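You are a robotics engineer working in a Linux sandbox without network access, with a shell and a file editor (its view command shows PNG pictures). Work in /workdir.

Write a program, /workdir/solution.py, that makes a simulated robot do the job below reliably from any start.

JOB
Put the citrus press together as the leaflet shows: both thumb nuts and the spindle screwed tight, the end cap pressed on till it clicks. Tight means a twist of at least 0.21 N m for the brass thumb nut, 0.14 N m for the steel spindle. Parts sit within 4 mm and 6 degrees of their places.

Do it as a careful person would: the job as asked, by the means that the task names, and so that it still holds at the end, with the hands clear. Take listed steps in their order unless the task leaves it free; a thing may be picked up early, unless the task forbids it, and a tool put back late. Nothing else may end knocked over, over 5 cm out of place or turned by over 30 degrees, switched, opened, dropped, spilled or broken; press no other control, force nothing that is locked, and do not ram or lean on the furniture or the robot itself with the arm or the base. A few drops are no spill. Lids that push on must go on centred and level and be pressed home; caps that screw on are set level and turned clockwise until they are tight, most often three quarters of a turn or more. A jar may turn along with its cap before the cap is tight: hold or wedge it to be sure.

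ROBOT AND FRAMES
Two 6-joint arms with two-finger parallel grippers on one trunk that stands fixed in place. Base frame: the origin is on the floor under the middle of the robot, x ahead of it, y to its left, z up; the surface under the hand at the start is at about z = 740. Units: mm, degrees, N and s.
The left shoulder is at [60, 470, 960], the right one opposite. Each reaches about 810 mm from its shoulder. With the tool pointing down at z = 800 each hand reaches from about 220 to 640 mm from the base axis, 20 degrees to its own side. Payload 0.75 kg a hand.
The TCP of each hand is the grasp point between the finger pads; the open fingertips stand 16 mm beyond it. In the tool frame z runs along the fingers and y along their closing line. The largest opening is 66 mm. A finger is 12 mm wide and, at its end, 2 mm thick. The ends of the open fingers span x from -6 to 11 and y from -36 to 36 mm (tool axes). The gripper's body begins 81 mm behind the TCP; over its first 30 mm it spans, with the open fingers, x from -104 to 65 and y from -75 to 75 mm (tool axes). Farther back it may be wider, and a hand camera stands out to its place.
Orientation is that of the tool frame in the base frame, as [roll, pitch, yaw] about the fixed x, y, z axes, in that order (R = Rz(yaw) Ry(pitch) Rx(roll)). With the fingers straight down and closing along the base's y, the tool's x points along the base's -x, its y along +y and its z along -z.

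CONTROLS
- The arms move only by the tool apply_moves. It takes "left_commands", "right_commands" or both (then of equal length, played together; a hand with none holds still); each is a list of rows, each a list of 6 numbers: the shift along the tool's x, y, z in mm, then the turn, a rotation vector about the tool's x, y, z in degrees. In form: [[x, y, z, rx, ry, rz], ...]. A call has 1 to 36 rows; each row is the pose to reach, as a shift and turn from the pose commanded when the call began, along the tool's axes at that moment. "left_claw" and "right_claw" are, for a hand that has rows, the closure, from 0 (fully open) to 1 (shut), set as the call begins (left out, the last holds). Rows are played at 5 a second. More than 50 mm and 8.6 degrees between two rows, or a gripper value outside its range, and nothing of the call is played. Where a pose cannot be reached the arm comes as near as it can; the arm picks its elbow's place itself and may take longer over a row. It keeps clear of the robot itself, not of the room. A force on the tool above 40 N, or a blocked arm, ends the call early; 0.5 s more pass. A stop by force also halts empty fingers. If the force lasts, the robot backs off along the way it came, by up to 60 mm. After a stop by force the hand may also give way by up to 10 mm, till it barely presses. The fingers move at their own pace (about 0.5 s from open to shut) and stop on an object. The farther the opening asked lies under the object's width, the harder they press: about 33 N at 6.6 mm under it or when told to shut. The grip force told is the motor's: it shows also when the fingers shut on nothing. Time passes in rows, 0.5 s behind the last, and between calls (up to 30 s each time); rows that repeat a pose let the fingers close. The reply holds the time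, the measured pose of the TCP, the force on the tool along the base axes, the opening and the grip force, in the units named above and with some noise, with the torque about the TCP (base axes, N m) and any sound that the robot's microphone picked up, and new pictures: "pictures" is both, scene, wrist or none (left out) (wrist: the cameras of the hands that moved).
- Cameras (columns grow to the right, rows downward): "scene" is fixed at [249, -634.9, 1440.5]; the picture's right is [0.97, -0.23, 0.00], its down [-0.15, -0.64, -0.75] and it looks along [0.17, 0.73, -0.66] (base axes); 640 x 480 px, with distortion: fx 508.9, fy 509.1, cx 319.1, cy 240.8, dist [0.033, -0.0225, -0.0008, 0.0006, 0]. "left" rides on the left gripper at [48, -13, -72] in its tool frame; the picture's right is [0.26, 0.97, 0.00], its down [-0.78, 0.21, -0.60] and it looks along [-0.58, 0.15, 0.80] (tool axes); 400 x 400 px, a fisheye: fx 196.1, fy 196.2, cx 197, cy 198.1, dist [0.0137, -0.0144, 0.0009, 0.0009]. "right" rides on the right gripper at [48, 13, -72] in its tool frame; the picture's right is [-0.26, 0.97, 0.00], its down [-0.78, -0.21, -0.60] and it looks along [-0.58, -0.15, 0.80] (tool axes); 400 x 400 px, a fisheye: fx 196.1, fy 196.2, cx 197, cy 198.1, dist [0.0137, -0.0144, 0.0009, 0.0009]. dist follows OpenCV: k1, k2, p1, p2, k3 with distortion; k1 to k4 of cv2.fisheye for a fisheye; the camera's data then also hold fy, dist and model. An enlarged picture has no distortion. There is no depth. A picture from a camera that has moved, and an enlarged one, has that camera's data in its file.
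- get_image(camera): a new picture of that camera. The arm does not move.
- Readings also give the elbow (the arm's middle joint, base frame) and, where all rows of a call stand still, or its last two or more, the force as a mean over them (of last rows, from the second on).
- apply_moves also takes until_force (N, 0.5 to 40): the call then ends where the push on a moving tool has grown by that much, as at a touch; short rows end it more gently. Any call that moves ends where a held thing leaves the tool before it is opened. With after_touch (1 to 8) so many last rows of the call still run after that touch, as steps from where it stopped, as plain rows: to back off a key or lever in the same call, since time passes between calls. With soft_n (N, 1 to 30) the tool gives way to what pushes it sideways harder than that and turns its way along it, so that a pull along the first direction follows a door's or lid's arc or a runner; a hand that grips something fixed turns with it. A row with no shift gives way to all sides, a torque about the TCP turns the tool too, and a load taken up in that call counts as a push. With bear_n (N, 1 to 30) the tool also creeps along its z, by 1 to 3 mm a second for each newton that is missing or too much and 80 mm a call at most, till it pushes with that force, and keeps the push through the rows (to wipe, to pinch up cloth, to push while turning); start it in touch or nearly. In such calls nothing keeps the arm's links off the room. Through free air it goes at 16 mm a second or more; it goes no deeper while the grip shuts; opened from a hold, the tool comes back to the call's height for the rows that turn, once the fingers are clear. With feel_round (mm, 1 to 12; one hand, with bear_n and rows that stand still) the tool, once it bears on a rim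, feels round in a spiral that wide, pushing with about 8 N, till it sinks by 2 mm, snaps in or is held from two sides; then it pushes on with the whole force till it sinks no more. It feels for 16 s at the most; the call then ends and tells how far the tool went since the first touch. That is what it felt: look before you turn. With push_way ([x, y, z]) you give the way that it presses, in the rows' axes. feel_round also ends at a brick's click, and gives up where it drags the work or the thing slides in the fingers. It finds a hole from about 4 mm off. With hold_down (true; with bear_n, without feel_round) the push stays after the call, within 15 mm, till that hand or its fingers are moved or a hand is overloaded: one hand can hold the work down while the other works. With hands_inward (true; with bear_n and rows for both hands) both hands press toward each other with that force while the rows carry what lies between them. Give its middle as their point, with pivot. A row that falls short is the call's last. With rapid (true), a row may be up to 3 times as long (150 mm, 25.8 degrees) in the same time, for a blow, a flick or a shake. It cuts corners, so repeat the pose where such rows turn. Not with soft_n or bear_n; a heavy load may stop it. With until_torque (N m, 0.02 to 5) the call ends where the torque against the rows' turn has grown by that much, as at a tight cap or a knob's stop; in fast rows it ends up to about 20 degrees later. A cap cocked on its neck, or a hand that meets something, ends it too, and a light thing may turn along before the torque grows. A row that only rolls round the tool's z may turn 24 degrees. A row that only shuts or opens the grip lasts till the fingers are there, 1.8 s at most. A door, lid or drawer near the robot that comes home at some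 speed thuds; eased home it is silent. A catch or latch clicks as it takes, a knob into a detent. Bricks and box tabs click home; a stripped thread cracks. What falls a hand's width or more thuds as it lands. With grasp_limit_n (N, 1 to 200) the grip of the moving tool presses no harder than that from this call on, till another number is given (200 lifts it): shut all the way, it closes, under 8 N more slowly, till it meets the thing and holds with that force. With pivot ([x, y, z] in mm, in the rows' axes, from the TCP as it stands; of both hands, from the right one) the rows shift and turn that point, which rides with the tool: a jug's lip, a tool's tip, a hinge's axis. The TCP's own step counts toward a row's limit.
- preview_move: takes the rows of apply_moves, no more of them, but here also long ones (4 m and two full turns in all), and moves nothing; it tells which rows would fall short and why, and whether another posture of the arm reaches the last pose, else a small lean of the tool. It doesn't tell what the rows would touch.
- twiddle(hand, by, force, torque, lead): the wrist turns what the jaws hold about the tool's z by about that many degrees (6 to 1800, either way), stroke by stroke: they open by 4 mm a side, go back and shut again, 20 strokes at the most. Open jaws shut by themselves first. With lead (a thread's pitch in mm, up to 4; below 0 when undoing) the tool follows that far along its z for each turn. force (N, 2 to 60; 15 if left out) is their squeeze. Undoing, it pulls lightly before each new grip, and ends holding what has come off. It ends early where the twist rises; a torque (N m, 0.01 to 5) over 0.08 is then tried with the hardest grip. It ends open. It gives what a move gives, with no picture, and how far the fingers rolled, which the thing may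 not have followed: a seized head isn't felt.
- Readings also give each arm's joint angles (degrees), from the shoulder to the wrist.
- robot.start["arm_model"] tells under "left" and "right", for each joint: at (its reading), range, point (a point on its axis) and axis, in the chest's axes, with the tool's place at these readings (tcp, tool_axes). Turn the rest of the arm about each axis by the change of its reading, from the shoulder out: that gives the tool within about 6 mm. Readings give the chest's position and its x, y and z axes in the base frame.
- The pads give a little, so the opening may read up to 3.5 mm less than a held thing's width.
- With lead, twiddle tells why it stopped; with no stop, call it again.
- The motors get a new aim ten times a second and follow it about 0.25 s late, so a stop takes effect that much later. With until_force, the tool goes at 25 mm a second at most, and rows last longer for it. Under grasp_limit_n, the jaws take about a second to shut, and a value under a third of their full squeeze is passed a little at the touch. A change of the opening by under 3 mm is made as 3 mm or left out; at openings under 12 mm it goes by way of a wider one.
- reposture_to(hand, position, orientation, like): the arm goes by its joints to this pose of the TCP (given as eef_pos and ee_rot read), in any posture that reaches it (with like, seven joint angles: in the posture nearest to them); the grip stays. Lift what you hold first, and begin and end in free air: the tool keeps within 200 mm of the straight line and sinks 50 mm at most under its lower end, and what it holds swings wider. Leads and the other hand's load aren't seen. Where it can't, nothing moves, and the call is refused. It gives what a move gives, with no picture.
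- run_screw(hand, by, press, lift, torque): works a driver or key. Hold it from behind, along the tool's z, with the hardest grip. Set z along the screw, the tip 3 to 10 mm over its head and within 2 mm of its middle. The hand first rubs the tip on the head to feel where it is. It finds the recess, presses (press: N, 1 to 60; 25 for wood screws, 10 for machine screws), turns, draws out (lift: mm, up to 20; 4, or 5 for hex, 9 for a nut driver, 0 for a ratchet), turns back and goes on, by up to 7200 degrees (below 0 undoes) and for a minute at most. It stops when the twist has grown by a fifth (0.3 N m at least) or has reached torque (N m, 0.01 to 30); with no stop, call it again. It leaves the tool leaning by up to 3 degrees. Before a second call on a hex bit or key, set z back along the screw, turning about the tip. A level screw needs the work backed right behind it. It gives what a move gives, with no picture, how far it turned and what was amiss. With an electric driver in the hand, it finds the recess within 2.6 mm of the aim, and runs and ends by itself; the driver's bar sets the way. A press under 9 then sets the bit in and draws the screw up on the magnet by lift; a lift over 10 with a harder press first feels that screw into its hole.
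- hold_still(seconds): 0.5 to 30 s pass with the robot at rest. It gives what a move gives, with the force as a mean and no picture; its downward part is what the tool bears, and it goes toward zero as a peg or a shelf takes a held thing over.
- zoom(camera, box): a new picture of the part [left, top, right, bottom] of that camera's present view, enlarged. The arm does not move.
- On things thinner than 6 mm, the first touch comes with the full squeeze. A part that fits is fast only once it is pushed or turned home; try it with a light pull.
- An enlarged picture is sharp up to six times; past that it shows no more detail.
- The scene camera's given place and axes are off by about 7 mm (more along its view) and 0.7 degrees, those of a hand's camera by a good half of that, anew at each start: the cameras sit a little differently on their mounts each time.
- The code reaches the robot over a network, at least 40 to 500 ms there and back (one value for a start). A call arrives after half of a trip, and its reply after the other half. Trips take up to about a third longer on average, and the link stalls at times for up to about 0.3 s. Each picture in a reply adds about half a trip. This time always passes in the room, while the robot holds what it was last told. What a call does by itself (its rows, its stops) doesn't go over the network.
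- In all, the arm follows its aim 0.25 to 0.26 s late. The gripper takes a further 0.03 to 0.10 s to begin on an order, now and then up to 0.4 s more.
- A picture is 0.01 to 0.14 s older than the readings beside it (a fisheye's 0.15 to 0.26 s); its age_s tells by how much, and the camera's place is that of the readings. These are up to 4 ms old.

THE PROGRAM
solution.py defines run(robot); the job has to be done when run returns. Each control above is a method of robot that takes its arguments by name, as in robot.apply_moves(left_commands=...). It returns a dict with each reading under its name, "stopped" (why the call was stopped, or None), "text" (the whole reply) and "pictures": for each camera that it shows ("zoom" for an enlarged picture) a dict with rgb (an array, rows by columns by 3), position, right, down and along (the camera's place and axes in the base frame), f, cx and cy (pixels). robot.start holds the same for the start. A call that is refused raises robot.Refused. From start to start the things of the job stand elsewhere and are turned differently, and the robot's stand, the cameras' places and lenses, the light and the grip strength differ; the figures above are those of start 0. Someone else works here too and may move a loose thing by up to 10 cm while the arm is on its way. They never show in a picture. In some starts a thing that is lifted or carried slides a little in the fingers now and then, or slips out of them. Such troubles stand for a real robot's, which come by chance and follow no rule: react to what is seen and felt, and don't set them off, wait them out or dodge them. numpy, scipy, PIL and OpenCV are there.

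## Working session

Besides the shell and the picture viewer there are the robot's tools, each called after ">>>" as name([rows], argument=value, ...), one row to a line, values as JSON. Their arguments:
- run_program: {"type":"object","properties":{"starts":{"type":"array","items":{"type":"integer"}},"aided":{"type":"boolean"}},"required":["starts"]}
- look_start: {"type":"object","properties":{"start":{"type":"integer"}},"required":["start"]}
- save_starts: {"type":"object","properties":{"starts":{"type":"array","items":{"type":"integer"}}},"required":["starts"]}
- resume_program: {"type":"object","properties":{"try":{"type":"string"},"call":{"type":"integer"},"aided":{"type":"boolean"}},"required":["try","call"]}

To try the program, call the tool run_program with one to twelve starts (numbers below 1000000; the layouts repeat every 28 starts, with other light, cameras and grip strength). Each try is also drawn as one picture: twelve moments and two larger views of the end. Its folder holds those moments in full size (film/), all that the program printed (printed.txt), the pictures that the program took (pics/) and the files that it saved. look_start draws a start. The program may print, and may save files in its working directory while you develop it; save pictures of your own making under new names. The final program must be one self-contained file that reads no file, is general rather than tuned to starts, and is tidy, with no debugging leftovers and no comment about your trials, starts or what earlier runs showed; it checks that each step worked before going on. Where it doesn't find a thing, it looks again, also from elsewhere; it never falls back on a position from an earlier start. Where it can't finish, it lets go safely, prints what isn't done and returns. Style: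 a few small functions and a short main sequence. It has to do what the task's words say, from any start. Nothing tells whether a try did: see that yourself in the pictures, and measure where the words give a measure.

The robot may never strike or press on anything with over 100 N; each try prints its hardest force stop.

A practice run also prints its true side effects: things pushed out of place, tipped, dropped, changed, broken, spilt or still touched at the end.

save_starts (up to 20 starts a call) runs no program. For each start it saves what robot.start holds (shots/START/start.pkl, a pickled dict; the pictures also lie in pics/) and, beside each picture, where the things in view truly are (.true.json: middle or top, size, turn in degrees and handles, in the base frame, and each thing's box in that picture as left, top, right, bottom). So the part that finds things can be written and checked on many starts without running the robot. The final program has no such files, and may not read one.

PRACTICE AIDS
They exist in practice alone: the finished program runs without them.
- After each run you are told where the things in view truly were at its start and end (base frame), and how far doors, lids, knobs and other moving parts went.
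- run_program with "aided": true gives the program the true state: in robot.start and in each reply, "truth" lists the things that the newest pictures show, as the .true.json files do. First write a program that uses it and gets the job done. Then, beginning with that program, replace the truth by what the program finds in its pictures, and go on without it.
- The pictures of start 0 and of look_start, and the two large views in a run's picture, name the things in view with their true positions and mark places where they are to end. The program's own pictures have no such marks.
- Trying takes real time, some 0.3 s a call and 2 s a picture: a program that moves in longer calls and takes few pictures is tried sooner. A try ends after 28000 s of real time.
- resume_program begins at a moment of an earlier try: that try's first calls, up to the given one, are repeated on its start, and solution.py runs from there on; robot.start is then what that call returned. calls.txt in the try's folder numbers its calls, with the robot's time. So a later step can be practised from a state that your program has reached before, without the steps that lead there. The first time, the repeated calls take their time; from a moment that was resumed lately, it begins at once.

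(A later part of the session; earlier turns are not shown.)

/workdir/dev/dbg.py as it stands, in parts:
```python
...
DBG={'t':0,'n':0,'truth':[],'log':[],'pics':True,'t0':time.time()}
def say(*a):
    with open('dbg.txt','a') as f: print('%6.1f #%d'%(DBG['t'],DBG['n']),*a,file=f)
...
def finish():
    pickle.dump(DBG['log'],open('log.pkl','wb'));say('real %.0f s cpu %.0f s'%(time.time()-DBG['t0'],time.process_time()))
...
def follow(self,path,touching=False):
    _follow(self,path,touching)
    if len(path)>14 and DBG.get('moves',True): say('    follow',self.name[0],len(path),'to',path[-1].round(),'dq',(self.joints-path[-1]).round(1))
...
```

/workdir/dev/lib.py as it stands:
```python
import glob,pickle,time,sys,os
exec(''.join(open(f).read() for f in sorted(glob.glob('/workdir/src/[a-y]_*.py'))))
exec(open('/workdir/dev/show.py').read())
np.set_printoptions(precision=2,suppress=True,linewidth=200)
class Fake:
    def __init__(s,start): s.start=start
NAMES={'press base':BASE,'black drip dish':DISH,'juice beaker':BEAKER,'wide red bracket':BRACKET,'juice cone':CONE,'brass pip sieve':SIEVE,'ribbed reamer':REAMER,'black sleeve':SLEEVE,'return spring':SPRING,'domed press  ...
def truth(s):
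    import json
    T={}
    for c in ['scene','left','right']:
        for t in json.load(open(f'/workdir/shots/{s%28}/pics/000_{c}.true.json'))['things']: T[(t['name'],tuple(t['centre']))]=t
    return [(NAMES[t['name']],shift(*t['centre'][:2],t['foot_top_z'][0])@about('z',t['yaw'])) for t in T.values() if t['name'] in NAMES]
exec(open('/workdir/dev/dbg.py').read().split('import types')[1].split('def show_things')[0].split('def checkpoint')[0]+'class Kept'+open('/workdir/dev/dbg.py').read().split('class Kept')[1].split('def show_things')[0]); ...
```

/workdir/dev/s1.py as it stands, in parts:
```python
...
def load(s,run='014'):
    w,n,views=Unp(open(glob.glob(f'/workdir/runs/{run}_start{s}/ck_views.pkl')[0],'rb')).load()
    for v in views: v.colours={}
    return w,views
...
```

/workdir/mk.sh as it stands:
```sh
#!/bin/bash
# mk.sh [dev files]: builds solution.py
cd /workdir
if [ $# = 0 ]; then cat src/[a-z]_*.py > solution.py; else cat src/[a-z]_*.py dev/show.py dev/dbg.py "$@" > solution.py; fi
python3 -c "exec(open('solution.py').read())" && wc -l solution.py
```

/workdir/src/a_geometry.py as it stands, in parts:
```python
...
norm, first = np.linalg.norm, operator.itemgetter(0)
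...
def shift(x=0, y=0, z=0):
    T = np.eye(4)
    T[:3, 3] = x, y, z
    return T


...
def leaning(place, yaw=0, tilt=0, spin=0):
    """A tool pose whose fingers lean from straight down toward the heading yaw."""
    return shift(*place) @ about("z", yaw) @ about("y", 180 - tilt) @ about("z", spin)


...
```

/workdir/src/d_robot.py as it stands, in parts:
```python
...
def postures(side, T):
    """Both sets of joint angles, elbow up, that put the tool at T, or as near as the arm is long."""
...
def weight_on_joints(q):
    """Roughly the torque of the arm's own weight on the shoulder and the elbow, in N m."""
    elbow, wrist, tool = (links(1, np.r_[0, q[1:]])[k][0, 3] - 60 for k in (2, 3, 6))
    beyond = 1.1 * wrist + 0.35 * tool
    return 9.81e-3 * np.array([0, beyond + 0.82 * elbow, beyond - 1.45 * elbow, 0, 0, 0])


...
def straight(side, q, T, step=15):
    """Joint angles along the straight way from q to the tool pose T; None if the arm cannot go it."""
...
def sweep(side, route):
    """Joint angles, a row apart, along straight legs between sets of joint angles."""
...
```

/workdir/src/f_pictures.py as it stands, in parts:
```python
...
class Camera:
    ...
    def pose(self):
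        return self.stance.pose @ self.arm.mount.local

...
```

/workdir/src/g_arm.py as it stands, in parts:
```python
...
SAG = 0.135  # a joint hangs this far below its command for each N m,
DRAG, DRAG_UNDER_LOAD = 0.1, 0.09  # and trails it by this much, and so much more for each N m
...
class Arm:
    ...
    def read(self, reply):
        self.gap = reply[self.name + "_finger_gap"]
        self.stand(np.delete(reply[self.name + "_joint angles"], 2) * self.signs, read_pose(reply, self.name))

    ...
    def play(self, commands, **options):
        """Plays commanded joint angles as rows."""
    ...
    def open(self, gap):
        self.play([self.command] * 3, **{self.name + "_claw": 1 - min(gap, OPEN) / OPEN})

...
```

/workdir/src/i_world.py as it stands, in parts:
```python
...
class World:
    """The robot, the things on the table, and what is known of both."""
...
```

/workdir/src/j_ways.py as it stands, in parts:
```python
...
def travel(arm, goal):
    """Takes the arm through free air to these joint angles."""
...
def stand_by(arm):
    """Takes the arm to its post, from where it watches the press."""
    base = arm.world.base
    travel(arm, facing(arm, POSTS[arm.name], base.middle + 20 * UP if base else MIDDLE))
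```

```bash
cd /workdir/runs/015_start1 && grep -v follow dbg.txt | cut -c1-190 | awk 'NR<22 || NR>62'
```

```text
  24.9 #24   cal l 24 base 0.77 n339 s0.4
  40.4 #28   cal l 28 base 0.84 n578 s0.5
  47.5 #31   cal l 31 base 0.85 n504 s0.7
  50.3 #33   cal l 33 base 0.77 n585 s0.7
  54.4 #42   cal l 42 base 0.82 n241 s0.7
  58.4 #49   cal l 49 base 0.93 n317 s1.2
  62.4 #56   cal l 56 base 0.80 n300 s0.7
  77.3 #72   cal r 72 base 0.78 n736 s1.1
  89.0 #76   cal r 76 base 0.76 n703 s1.7
  95.6 #79   cal r 79 base 0.80 n580 s2.7
  99.6 #81   cal r 81 base 0.84 n201 s1.7
 103.7 #90   cal r 90 base 0.81 n433 s0.9
 107.7 #97   cal r 97 base 0.74 n178 s0.9
 111.9 #104   cal r 104 base 0.87 n278 s1.3
 118.2 #111 base(447,126,-0) sleev(641,-130,-0) bridg(297,346,-0) handw(334,196,-0) brack(538,312,-0) sleev(546,-26,-0) cap(308,101,-0) rack(503,-168,-0) dish(627,317,-0) reame(313,-245,-0) 
 118.2 #111 CHECKPOINT survey
 118.2 #111 MOVE drip dish left final cost 5.6 tilt 45
 150.2 #114   look l r49 dish 0.75 n372 s0.9; beaker 0.62 n127 s1.1
 152.3 #115     go l by [ -2.4  -1.4 -74.6] err [ 0.6 -0.7  0.1] 0.69 F [-3.  1.  2.] 
 152.3 #116   look l r49 bracket 0.83 n50 s0.6; dish 0.82 n365 s1.6; beaker 0.76 n81 s1.1
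 154.0 #117     go l by [ -0.6  -0.5 -14.6] err [-0.5 -2.6 -0.7] 0.24 F [-4.  2.  3.] 
 220.9 #157   look l r38 base 0.74 n290 s3.6; dish 0.85 n232 s3.1; beaker 0.86 n153 s0.9
 223.2 #158     go l by [ 0.2 -1.3 -1.6] err [ 0.3  1.1 -1.7] 0.41 F [-2.  4.  1.] 
 224.3 #159     go l by [-0.3 -1.1  1.7] err [ 0.8  0.4 -0.4] 0.10 F [-2.  1. -0.] 
 225.4 #160     go l by [-0.8 -0.4  0.4] err [ 0.8  0.2 -0.3] 0.05 F [-1.  1. -1.] 
 226.4 #161     go l by [-0.8 -0.2  0.3] err [ 0.1 -1.  -0.2] 0.09 F [ 0.  0. -2.] 
 227.5 #162     go l by [-0.1  1.   0.2] err [ 0.4  1.2 -0.9] 0.12 F [ 2. -4. -3.] 
 228.6 #163     go l by [-0.4 -1.2  0.9] err [-0.   1.2 -0.8] 0.28 F [ 1. -1. -4.] 
 228.6 #163 before gate beaker offset [1.5  3.23 0.27] [1.5  0.11 3.23]
 230.2 #164     go l by [ -0.   -1.2 -10.2] err [-0.4 -0.1  1. ] 0.11 F [-2.  3.  0.] T
 230.2 #164 after gate beaker offset [ 0.46 -5.99  0.11] [-0.17  0.43 -5.99]
 230.2 #165   look r r38 base 0.67 n541 s0.4; dish 0.93 n75 s0.4; beaker 0.63 n54 s0.3
 230.2 #166   look l r38 base 0.74 n276 s2.2; dish 0.90 n224 s3.2; beaker 0.80 n129 s0.8
 230.2 #166 seen beaker offset [ 0.55 -5.46  0.16] [-0.45 -0.31 -5.46]
 233.0 #167     go l by [-0.2  0.4 -8.5] err [ 0.1 -2.1  3. ] 0.49 F [-2.  2.  3.] T
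 233.0 #168   look r r38 base 0.65 n526 s0.5; dish 0.91 n77 s0.5; beaker 0.68 n41 s0.6
 233.0 #169   look l r38 base 0.80 n264 s2.2; dish 0.92 n215 s3.4; beaker 0.81 n98 s1.1
 233.0 #169 seat beaker offset [2.36 0.68 0.27] [-2.25 -0.71  0.68]
 237.3 #171     go l by [ 0.  0. 25.] err [ 0.3 -0.6  2. ] 0.35 F [ 1. -1. -3.] 
 240.3 #172     go l by [  0.   0. 217.] err [-0.1  0.8  2.6] 0.45 F [ 0. -0. -3.] 
 246.2 #174   look l r130 base 0.71 n586 s0.6; sleeve 0.92 n73 s0.8; cap 0.75 n57 s0.5; dish 0.89 n55 s0.8; nut 0.84 n64 s0.4; cone 0.83 n138 s0.7; nut 0.91 n63 s0.6; beaker 0.74 n117 s1.0; 
 246.2 #175   look r r130 base 0.74 n624 s0.9; bridge 1.00 n43 s1.0; handwheel 0.84 n103 s0.8; bracket 0.82 n203 s0.6; dish 0.83 n59 s0.2; nut 0.93 n67 s0.7; plate 0.65 n207 s1.3; nut 0.85 n
 246.2 #176   look l r59 base 0.64 n599 s1.2; dish 0.91 n98 s0.8; beaker 0.90 n205 s1.1
 246.2 #177   look r r59 base 0.71 n635 s0.7; dish 0.84 n83 s0.2; beaker 0.74 n148 s0.6
 246.2 #177 DONE beaker offset [2.29 0.55 0.21] [-2.29  0.12  0.55]
 246.2 #177 base [447.56 126.09 739.62] 92.49273582652533
 246.2 #177 CHECKPOINT 1
 246.2 #177 MOVE sleeve right final cost 3.6 tilt 62
 260.3 #180   look r r53 sleeve 0.91 n146 s2.3; rack 0.63 n553 s2.4; spindle 0.57 n79 s2.0
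 262.4 #181     go r by [  2.    1.3 -55.8] err [-1.7  0.9 -4.5] 0.24 F [-2. -3.  2.] 
 262.4 #182   look r r53 sleeve 0.85 n131 s1.6; rack 0.68 n584 s1.7; spindle 0.72 n62 s0.7
 264.0 #183     go r by [ 1.6 -0.7  5.9] err [-1.   2.7  2.8] 0.64 F [ 2.  4. -4.] 
 265.1 #184     go r by [ 1.  -2.7 -2.8] err [-0.8  0.2  1.4] 0.35 F [ 1.  2. -1.] 
 266.9 #185     go r by [  0.8  -0.2 -35.2] err [1.1 1.1 0.6] 0.47 F [-2. -3.  2.] 
 268.0 #186     go r by [-1.1 -1.1 -0.6] err [-0.4 -0.4 -1.7] 0.38 F [0. 0. 0.] 
 269.2 #187     go r by [0.4 0.4 1.7] err [ 0.8  0.1 -0.2] 0.38 F [-1.  0. -1.] 
 272.3 #189     go r by [ 0.  0. 15.] err [ 0.2  0.5 -1. ] 0.21 F [ 3.  3. -4.] 
 274.0 #190     go r by [ 0.  0. 75.] err [0.9 1.1 2.1] 0.26 F [ 1.  0. -3.] 
 274.0 #191   look r r53 sleeve 0.92 n137 s0.9
 274.0 #191 held gap 20.9
 279.5 #193     go r by [  1.1   2.  -22.3] err [-0.9 -0.  -5.6] 0.77 F [-0.  1.  2.] 
 279.5 #194   look l r30 base 0.74 n159 s1.6; sleeve 0.91 n115 s2.2
 279.5 #195   look r r30 base 0.78 n135 s1.4; sleeve 0.99 n110 s0.4
 281.5 #196     go r by [ 1.4 -0.6  5.4] err [ 0.5 -0.  -6.1] 0.62 F [ 0.  0. -3.] 
 282.6 #197     go r by [-0.5  0.   6.1] err [ 0.1 -0.8  6.4] 0.73 F [ 2.  3. -0.] 
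 283.7 #198     go r by [-0.1  0.9 -6.4] err [ 1.4 -1.5  2.3] 0.70 F [-2. -3.  1.] 
 284.7 #199     go r by [-1.5  1.6 -2.3] err [ 2.4 -0.8 -1.1] 0.45 F [-3. -6. -0.] 
 285.8 #200     go r by [-2.4  0.8  1.1] err [-0.6  0.9 -1.1] 0.29 F [1. 3. 0.] 
 286.9 #201     go r by [ 0.5 -0.9  1.1] err [-0.7  0.3 -3.6] 0.43 F [ 3.  5. -0.] 
 286.9 #201 before gate sleeve offset [1.25 0.36 0.43] [0.13 1.24 0.36]
 288.3 #202     go r by [ 0.7 -0.3 -7.4] err [-0.3 -0.4  2.9] 0.24 F [1. 2. 1.] T
 288.3 #202 after gate sleeve offset [ 0.16 -4.06  0.23] [-0.12  0.1  -4.06]
 288.3 #203   look l r30 base 0.75 n171 s1.1; sleeve 0.85 n113 s1.3
 288.3 #204   look r r30 base 0.77 n137 s1.0; sleeve 1.00 n112 s0.4
 288.3 #204 seen sleeve offset [ 1.   -4.54  0.22] [-0.06  1.   -4.54]
 290.4 #205     go r by [  1.2   0.3 -16.9] err [-0.4 -0.2  2.4] 0.18 F [-0.  2.  2.] T
 290.4 #206   look l r30 base 0.78 n199 s0.9; sleeve 0.93 n110 s1.2
 290.4 #207   look r r30 base 0.81 n130 s0.9; sleeve 0.96 n112 s0.3
 292.3 #208     go r by [ 0.9  0.2 -5.7] err [-0.1  0.8  2.2] 0.25 F [1. 0. 2.] 
 293.4 #209     go r by [ 0.1 -0.8 -2.2] err [-0.4  0.1 -0.3] 0.19 F [-1.  0.  1.] 
 294.5 #210     go r by [ 0.4 -0.1  0.3] err [ 0.1 -0.9 -0.7] 0.33 F [-2. -3.  0.] 
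 295.5 #211     go r by [-0.1  0.9  0.7] err [ 1.  -0.   0.7] 0.31 F [-3. -4. -1.] 
 296.6 #212     go r by [-1.   0.  -0.7] err [ 0.2  0.3 -0.5] 0.28 F [ 0.  2. -0.] 
 296.6 #212 before gate sleeve offset [0.11 3.45 0.24] [0.09 0.06 3.45]
 298.3 #213     go r by [ -0.2  -0.3 -10.5] err [-0.4 -0.4  1. ] 0.28 F [0. 1. 2.] T
 298.3 #213 after gate sleeve offset [ 0.32 -5.92  0.25] [-0.08  0.31 -5.92]
 298.3 #214   look l r30 base 0.83 n200 s0.3; sleeve 1.00 n114 s1.0
 298.3 #215   look r r30 base 0.99 n89 s0.6; sleeve 0.98 n112 s0.3
 298.3 #215 seen sleeve offset [ 1.21 -6.06  0.27] [-0.15  1.2  -6.06]
 303.0 #216     go r by [   0.8    0.8 -174.4] err [-1.2  0.   3.5] 0.64 F [-1. -2.  2.] T
 304.8 #217     go r by [  1.2  -0.  -12.5] err [-0.6  1.   4.5] 0.49 F [-2. -3.  5.] T
 304.8 #218   look l r30 base 0.65 n484 s1.3; sleeve 0.85 n94 s1.0; dish 0.89 n96 s0.9; beaker 0.88 n211 s0.7
 304.8 #219   look r r30 base 0.72 n194 s2.1; sleeve 0.93 n112 s0.8; dish 0.97 n87 s1.1; beaker 0.57 n29 s0.2
 304.8 #219 seat sleeve offset [0.76 0.88 0.13] [0.55 0.53 0.88]
 309.3 #221     go r by [ 0.  0. 25.] err [-0.1  0.2  1.7] 0.43 F [ 3.  4. -4.] 
 312.4 #222     go r by [  0.   0. 215.] err [-0.8 -1.8  0.9] 0.15 F [ 2.  2. -1.] 
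 317.4 #224   look l r130 base 0.71 n549 s0.8; sleeve 0.95 n64 s0.6; cap 0.80 n51 s0.4; dish 0.91 n56 s0.5; nut 0.85 n64 s0.3; cone 0.82 n138 s0.7; nut 0.90 n63 s0.4; beaker 0.59 n122 s0.7; 
 317.4 #225   look r r130 base 0.74 n548 s1.0; handwheel 0.87 n103 s0.6; bracket 0.81 n203 s1.0; sleeve 0.77 n105 s0.5; dish 0.83 n54 s0.2; nut 0.92 n68 s0.6; plate 0.66 n207 s1.5; nut 0.87 
 317.4 #226   look l r55 base 0.73 n485 s2.7; sleeve 0.86 n116 s0.9; dish 0.91 n100 s1.2; beaker 0.87 n220 s0.7
 317.4 #227   look r r55 base 0.68 n514 s0.7; sleeve 0.74 n146 s0.6; dish 0.89 n72 s0.2; beaker 0.69 n142 s0.5
 317.4 #227 DONE sleeve offset [0.9  0.39 0.25] [0.9  0.08 0.39]
 317.4 #227 base [447.38 125.64 739.44] 92.59330918486154
 317.4 #227 CHECKPOINT 2
 317.4 #227 MOVE sleeve right [330.  45. 740.] cost 2.3 tilt 35
 330.9 #230   look r r53 sleeve 0.89 n165 s1.6; rack 0.94 n260 s1.1
 332.9 #231     go r by [  0.8  -1.2 -59.8] err [0.8 0.4 1.6] 0.22 F [ 0. -0.  2.] 
 332.9 #232   look r r53 sleeve 0.91 n162 s1.2; rack 0.81 n261 s2.2
 335.2 #233     go r by [ -0.7  -0.8 -33.2] err [ 0.5 -1.3  1. ] 0.28 F [0. 0. 2.] 
 336.3 #234     go r by [-0.5  1.3 -1. ] err [-0.5 -1.8 -1.2] 0.42 F [2. 0. 1.] 
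 337.4 #235     go r by [0.5 1.8 1.2] err [-1.6 -1.2 -1.5] 0.61 F [-5. -4. -0.] 
 338.4 #236     go r by [1.6 1.2 1.5] err [0.5 0.8 1.4] 0.37 F [-5. -3.  2.] 
 339.5 #237     go r by [-0.5 -0.8 -1.4] err [ 0.6 -1.1 -0.7] 0.34 F [2. 0. 1.] 
 342.6 #239     go r by [ 0.  0. 15.] err [-1.1 -0.9 -1.9] 0.62 F [ 2.  1. -4.] 
 344.3 #240     go r by [ 0.  0. 75.] err [-1.1  0.1 -1.5] 0.16 F [ 2.  0. -3.] 
 344.3 #241   look r r53 sleeve 0.81 n163 s1.9
 350.6 #243     go r by [  0.6  -2.4 -77. ] err [ 1.  -1.6  0.6] 0.39 F [ 0. -0.  2.] 
 350.6 #244   look r r53 base 0.91 n81 s1.3; X sleeve 0.80 n170 s5.1; cap 0.76 n91 s0.8; nut 0.76 n86 s1.3; cone 0.90 n131 s0.7
 350.6 #244 Traceback (most recent call last):
  File "solution.py", line 1665, in run
    for i,s in enumerate(STEPS): step(world,*s);checkpoint(world,str(i))
                                 ~~~~^^^^^^^^^^
  File "solution.py", line 1651, in step
    move=fetch(world,k,at(z),rise);arm,thing=move.arm,move.thing
  File "solution.py", line 1633, in fetch
    set_down(move);stand_by(move.arm)
    ~~~~~~~~^^^^^^
  File "solution.py", line 1514, in set_down
    confirm(arm, thing)
    ~~~~~~~^^^^^^^^^^^^
  File "solution.py", line 1433, in confirm
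    raise Trouble(f"the {thing.kind.name} is not where it was")
<run_path>.Trouble: the sleeve is not where it was

 350.6 #244 real 305 s cpu 71 s
```

```bash
cd /workdir && cat dev/u6.py | head -30; cat > /tmp/a.py <<'E'
exec(open('/workdir/dev/lib.py').read())
log=pickle.load(open('/workdir/runs/015_start1/log.pkl','rb'))
for a,b in zip(log,log[1:]):
    if 190<=a[4]<=213 or 180<a[4]<188:
        c0,r0=a[2][1];c1,r1=b[2][1]
        print(a[4],len(a[1].get('right_commands',[])),'dcmd',(c1-c0).round(2),'dq',(r1-r0).round(2),'lag',(c1-r1).round(2),weight_on_joints(r1)[1:3].round(1))
E
python3 /tmp/a.py
```

```text
exec(open('/workdir/dev/lib.py').read())
R=[]
for run in sys.argv[1:]:
    L=pickle.load(open(f'runs/{run}/log.pkl','rb'))
    for (c,k,b,r,n),(c2,k2,b2,r2,n2) in zip(L,L[1:]):
        for i,h in enumerate(SIDES):
            if c=='apply_moves' and h+'_commands' in k and h+'_claw' not in k and len(k[h+'_commands'])>1:
                R.append(np.r_[b2[i][0]-b2[i][1],b2[i][1]-b[i][1],weight_on_joints(b2[i][1]),b2[i][0]-b[i][0],i,n])
R=np.array(R);pickle.dump(R,open('/tmp/R.pkl','wb'))
for j in range(6):
    print('joint',j)
    for name,m in(('neg',R[:,6+j]<-.15),('pos',R[:,6+j]>.15)):
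        print('  ',name,m.sum(),'lag %.2f +- %.2f'%(R[m,j].mean(),R[m,j].std()),'w %.1f'%R[m,12+j].mean(), ' '.join('%.1f:%.2f'%(w,l) for w,l in sorted(R[m][:,[12+j,j]].tolist())[::2]) if j in(1,2) else '')
181 4 dcmd [  0.06   6.62   0.41 -16.48  -1.46  17.89] dq [  0.06   6.94   0.4  -16.7   -1.08  18.18] lag [-0.15 -0.34 -1.06 -0.09 -0.11 -0.36] [9.5 3.9]
183 2 dcmd [-0.2  -2.71  0.92  0.05  1.1  -0.58] dq [-0.22 -0.94  0.05 -0.1   1.05 -0.78] lag [-0.14 -2.11 -0.19  0.06 -0.06 -0.17] [9.5 3.9]
184 2 dcmd [-0.07  0.81  0.12  0.45 -0.59  0.42] dq [-0.03 -0.03  0.08  1.55 -0.24 -0.88] lag [-0.18 -1.28 -0.15 -1.04 -0.42  1.14] [9.5 3.9]
185 6 dcmd [-0.05  5.68 -1.72 -7.95 -1.44  8.75] dq [-0.13  4.73 -1.18 -7.9  -1.26  8.76] lag [-0.1  -0.32 -0.7  -1.09 -0.6   1.12] [9.6 3.7]
186 2 dcmd [ 0.06 -0.4   1.13 -0.41 -0.18  0.18] dq [-0.02  0.    0.75 -1.98 -0.34  1.91] lag [-0.01 -0.73 -0.32  0.47 -0.45 -0.61] [9.6 3.7]
187 2 dcmd [ 0.06 -0.37 -0.84  0.4   0.43 -1.23] dq [ 0.01  0.03 -0.47  1.33  0.07 -2.06] lag [ 0.03 -1.12 -0.69 -0.46 -0.09  0.23] [9.6 3.7]
190 5 dcmd [ -0.    -8.58  -1.06  19.78   1.99 -21.64] dq [  0.04  -8.74  -0.41  19.96   1.86 -21.78] lag [-0.03 -2.27 -0.64 -0.52  0.14  0.28] [9.4 4.2]
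192 16 dcmd [ 10.46  -9.33 -14.99  53.16  -8.28 -59.31] dq [ 10.44 -11.77 -14.21  52.22  -7.63 -58.31] lag [-0.02  0.18 -1.41  0.43 -0.51 -0.71] [9.  4.8]
193 3 dcmd [ 0.02  0.92  3.56 -4.27  2.94  5.23] dq [ 0.06  1.27  2.75 -3.33  2.42  4.01] lag [-0.05 -0.17 -0.6  -0.51  0.01  0.51] [9.1 4.8]
196 2 dcmd [-0.26 -1.36 -0.55  0.85  0.21 -0.94] dq [-0.31  0.09 -0.06  0.74  0.35 -0.59] lag [ 0.   -1.62 -1.1  -0.4  -0.13  0.16] [9.1 4.8]
197 2 dcmd [ 0.08 -1.15 -0.36 -0.21 -0.01  0.53] dq [ 0.   -0.88 -0.34  0.11 -0.13  0.24] lag [ 0.08 -1.89 -1.12 -0.72 -0.01  0.44] [9.  4.8]
198 2 dcmd [ 0.11  1.91  0.3  -0.51 -0.59  0.37] dq [ 0.15  0.43  0.04 -1.73 -0.5   1.47] lag [ 0.05 -0.41 -0.85  0.5  -0.1  -0.66] [9.1 4.8]
199 2 dcmd [ 0.21  0.49 -0.5  -0.4  -0.41  0.45] dq [ 0.04  0.58 -0.61  0.42 -0.64 -0.44] lag [ 0.22 -0.5  -0.75 -0.33  0.12  0.23] [9.1 4.8]
200 2 dcmd [ 0.19 -0.79  0.7  -0.2   0.13  0.7 ] dq [ 0.36 -0.02  0.05 -0.35 -0.14  0.95] lag [ 0.04 -1.27 -0.1  -0.18  0.39 -0.01] [9.1 4.8]
201 2 dcmd [-0.11 -0.54  0.17 -0.3   0.02  0.19] dq [-0.    0.03  0.31 -0.17  0.04  0.23] lag [-0.07 -1.83 -0.24 -0.31  0.36 -0.05] [9.1 4.8]
202 4 dcmd [-0.02  0.96  1.37 -2.7   1.27  2.9 ] dq [ 0.1  -0.09  1.34 -3.01  1.03  3.16] lag [-0.19 -0.79 -0.21 -0.    0.6  -0.31] [9.1 4.8]
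205 3 dcmd [ 0.02  1.19  1.62 -3.45  1.36  3.99] dq [ 0.01  0.69  1.62 -3.35  1.43  3.87] lag [-0.18 -0.29 -0.21 -0.1   0.53 -0.2 ] [9.1 4.7]
208 2 dcmd [ 0.07  0.18  0.33 -1.06  0.2   1.13] dq [-0.09  0.37  0.05 -0.38  0.47  0.32] lag [-0.02 -0.48  0.07 -0.78  0.26  0.61] [9.1 4.7]
209 2 dcmd [-0.06 -0.01  0.25 -0.13  0.19  0.08] dq [ 0.01  0.    0.46 -0.64  0.2   0.84] lag [-0.09 -0.5  -0.14 -0.26  0.26 -0.15] [9.1 4.7]
210 2 dcmd [-0.    0.04 -0.41  0.07 -0.38 -0.34] dq [-0.   -0.    0.05 -0.28 -0.26 -0.12] lag [-0.08 -0.46 -0.59  0.09  0.14 -0.37] [9.1 4.7]
211 2 dcmd [ 0.04  0.05 -0.53  0.19  0.08 -0.02] dq [ 0.    0.19 -0.51  0.19 -0.22 -0.19] lag [-0.04 -0.6  -0.61  0.09  0.44 -0.19] [9.2 4.7]
212 2 dcmd [ 0.16 -0.29  0.51 -0.02  0.07  0.48] dq [-0.    0.02  0.01  0.84  0.07 -0.62] lag [ 0.11 -0.92 -0.11 -0.77  0.44  0.91] [9.2 4.7]
213 5 dcmd [-0.    0.73  1.58 -3.27  1.24  3.63] dq [ 0.05  0.11  1.96 -4.19  1.57  4.61] lag [ 0.06 -0.3  -0.49  0.14  0.12 -0.07] [9.1 4.7]
```

```bash
cd /workdir && cat > dev/x6.py <<'E'
DBG['moves']=False
def follow1(self,path,gain,learn,dither=0,hold=1):
    def drag(q): return DRAG+DRAG_UNDER_LOAD*abs(weight_on_joints(q))
    def free(q): return q-self.offsets.value-(self.give.value+SAG)*weight_on_joints(q)
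    def cmd(q,t): return free(q)+t*drag(q)+(self.edge[0]*(1+t)+self.edge[1]*(1-t))/2
    lo,hi=cmd(self.joints,-1),cmd(self.joints,1)
    t=np.clip(2*(self.command-lo)/np.maximum(hi-lo,.05)-1,-1,1);commands=[];q0=self.joints
    for before,q in itertools.pairwise([self.joints]+path):
        t=np.clip(t+gain*(q-before)/drag(q),-1,1);commands.append(cmd(q,t))
    if dither: commands+=[cmd(q,-t*.8),cmd(q,t),cmd(q,-t*.5),cmd(q,t*.5)]
    self.play(commands+commands[-1:]*hold)
    miss=path[-1]-self.joints
    for k,s in enumerate((1,-1)): self.edge[k]=np.clip(self.edge[k]+learn*miss*(t*s>.95),-.8,.8)
def run(robot):
    world=World(robot);rng=np.random.default_rng(1)
    for arm in world.arms: arm.follow(sweep(arm.side, [arm.joints, arm.joints - [0, 12, 0, 0, 0, 0]]))
    for arm in world.arms: stand_by(arm)
    for arm,T0 in ((world.arms[0],leaning((400,110,1030),-40,0)),(world.arms[0],leaning((420,200,1020),-10,35,0)),(world.arms[1],leaning((440,70,1040),50,55,0))):
        travel(arm,max(postures(arm.side,T0),key=ease));say(arm.name,arm.joints)
        for name,args in (('old',None),('g10 l.3',(10,.3)),('g30 l.3',(30,.3)),('g10 l.15',(10,.15)),('g10 dither',(10,.3,1)),('g10 hold3',(10,.3,0,3))):
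            arm.edge=np.zeros((2,6));E=[];rng=np.random.default_rng(1)
            for k in range(10):
                T=shift(*rng.normal(size=3)*[2,2,6])@T0
                for j in range(3):
                    path=straight(arm.side,arm.joints,T,8)
                    if args: follow1(arm,path,*args)
                    else: arm.follow(path)
                    E.append(arm.pose[:3,3]-T[:3,3])
            E=np.array(E).reshape(-1,3,3)[1:];L=norm(E[...,:2],axis=2)
            say('%-11s'%name,'lat rms',np.sqrt((L**2).mean(0)),'max %.1f'%L.max(),'z rms',np.sqrt((E[...,2]**2).mean(0)),'max %.1f'%abs(E[...,2]).max(),arm.edge[:,1:3].ravel())
        stand_by(arm)
    finish()
E
./mk.sh dev/x6.py
```

```text
1651 solution.py
```

>>> run_program(starts=[1])

```text
start 1: the program ran to its end; ended at 721 s after 552 calls; force stops 0; side effects: none; picture: runs/016_start1/film.png
truly, at the start (base frame, mm): press base middle [449.0, 123.0, 857.0], turned -88.0 degrees; black drip dish middle [628.0, 314.0, 747.0], turned -85.0 degrees; juice beaker middle [708.0, 296.0, 770.0], turned 82.0 degrees; wide red bracket middle [539.0, 308.0, 744.0], turned -92.0 degrees; juice cone middle [352.0, -39.0, 754.0], turned -156.0 degrees; brass pip sieve middle [295.0, -163.0, 748.0], turned -110.0 degrees; ribbed reamer middle [314.0, -246.0, 757.0], turned -56.0 degrees; black sleeve middle [642.0, -131.0, 782.0], turned 98.0 degrees; return spring middle [519.0, -287.0, 767.0], turned 11.0 degrees; black sleeve middle [548.0, -28.0, 782.0], turned 60.0 degrees; return spring middle [385.0, -222.0, 767.0], turned 22.0 degrees; domed press plate middle [381.0, 322.0, 751.0], turned -88.0 degrees; narrow red bridge middle [299.0, 342.0, 747.0], turned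 -78.0 degrees; black handwheel middle [336.0, 193.0, 746.0], turned 79.0 degrees; brass thumb nut middle [357.0, 115.0, 747.0], turned 83.0 degrees; brass thumb nut middle [546.0, 162.0, 747.0], turned 58.0 degrees
truly, at the end (base frame, mm): press base middle [449.0, 123.0, 857.0], turned -88.0 degrees; black drip dish middle [628.0, 314.0, 747.0], turned -85.0 degrees; juice beaker middle [708.0, 296.0, 770.0], turned 82.0 degrees; wide red bracket middle [539.0, 308.0, 744.0], turned -92.0 degrees; juice cone middle [352.0, -39.0, 754.0], turned -156.0 degrees; brass pip sieve middle [295.0, -163.0, 748.0], turned -110.0 degrees; ribbed reamer middle [314.0, -246.0, 757.0], turned -56.0 degrees; black sleeve middle [642.0, -131.0, 782.0], turned 98.0 degrees; return spring middle [519.0, -287.0, 767.0], turned 11.0 degrees; black sleeve middle [548.0, -28.0, 782.0], turned 60.0 degrees; return spring middle [385.0, -222.0, 767.0], turned 22.0 degrees; domed press plate middle [381.0, 322.0, 751.0], turned -88.0 degrees; narrow red bridge middle [299.0, 342.0, 747.0], turned -78.0 degrees; black handwheel middle [336.0, 193.0, 746.0], turned 79.0 degrees; brass thumb nut middle [357.0, 115.0, 747.0], turned 83.0 degrees; brass thumb nut middle [546.0, 162.0, 747.0], turned 58.0 degrees
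```

```bash
cd /workdir && cat runs/016_start1/dbg.txt
```

```text
  14.4 #7 left [-46.96  29.21  53.45   0.13  97.05  -6.64]
  46.6 #37 old         lat rms [0.78 0.91 0.94] max 1.9 z rms [1.15 1.24 0.99] max 2.2 [0. 0. 0. 0.]
  79.0 #67 g10 l.3     lat rms [1.16 0.68 0.63] max 2.0 z rms [0.72 0.73 1.13] max 2.6 [-0.16  0.09 -0.06  0.33]
 111.2 #97 g30 l.3     lat rms [1.3  0.69 0.63] max 2.0 z rms [1.1  1.15 1.69] max 3.7 [-0.02 -0.24  0.17 -0.03]
 143.4 #127 g10 l.15    lat rms [1.01 0.65 0.47] max 1.5 z rms [0.88 0.7  0.57] max 2.1 [-0.   -0.07 -0.03  0.01]
 199.8 #157 g10 dither  lat rms [0.99 0.95 0.61] max 1.9 z rms [2.14 1.37 1.15] max 4.2 [ 0.23  0.22 -0.32 -0.35]
 244.1 #187 g10 hold3   lat rms [1.03 0.79 0.69] max 1.7 z rms [1.62 1.01 0.52] max 2.5 [-0.04  0.05 -0.06  0.06]
 251.2 #189 left [-45.58   0.26 104.4   25.84  48.84 -48.36]
 283.4 #219 old         lat rms [1.18 0.77 0.88] max 2.0 z rms [1.41 0.98 1.22] max 3.0 [0. 0. 0. 0.]
 315.8 #249 g10 l.3     lat rms [0.77 1.07 0.74] max 1.4 z rms [0.84 0.71 0.67] max 1.5 [-0.03  0.02 -0.19  0.09]
 348.0 #279 g30 l.3     lat rms [0.66 0.51 0.96] max 1.6 z rms [0.97 0.94 0.8 ] max 2.2 [-0.15  0.13 -0.12  0.38]
 380.2 #309 g10 l.15    lat rms [1.13 1.08 0.56] max 2.0 z rms [0.95 0.61 0.65] max 1.7 [-0.13  0.17 -0.23  0.15]
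 436.5 #339 g10 dither  lat rms [1.22 0.85 1.01] max 1.7 z rms [1.41 1.28 0.86] max 2.9 [ 0.03  0.39 -0.44  0.03]
 480.9 #369 g10 hold3   lat rms [1.22 0.75 0.57] max 2.3 z rms [0.7  0.37 0.88] max 1.9 [-0.3   0.14 -0.29  0.37]
 487.7 #371 right [ 56.71  29.3   67.56 -11.42  28.6   13.79]
 520.2 #401 old         lat rms [0.82 0.73 0.69] max 1.5 z rms [1.81 2.45 1.94] max 4.2 [0. 0. 0. 0.]
 552.6 #431 g10 l.3     lat rms [0.84 0.68 0.36] max 1.5 z rms [1.09 1.27 0.88] max 2.8 [ 0.1  -0.11 -0.01 -0.03]
 584.8 #461 g30 l.3     lat rms [0.57 0.67 0.74] max 1.2 z rms [1.51 1.34 1.14] max 2.8 [ 0.01 -0.15  0.09  0.02]
 617.2 #491 g10 l.15    lat rms [1.08 0.87 0.67] max 2.4 z rms [1.54 1.44 1.14] max 3.7 [ 0.02 -0.14 -0.01  0.02]
 673.5 #521 g10 dither  lat rms [0.89 0.59 0.64] max 1.3 z rms [3.44 2.06 1.28] max 5.6 [ 0.46 -0.22 -0.36 -0.03]
 718.0 #551 g10 hold3   lat rms [1.36 0.98 0.69] max 3.2 z rms [0.94 1.34 0.77] max 3.5 [ 0.    0.12 -0.14  0.07]
 720.8 #552 real 348 s cpu 4 s
```

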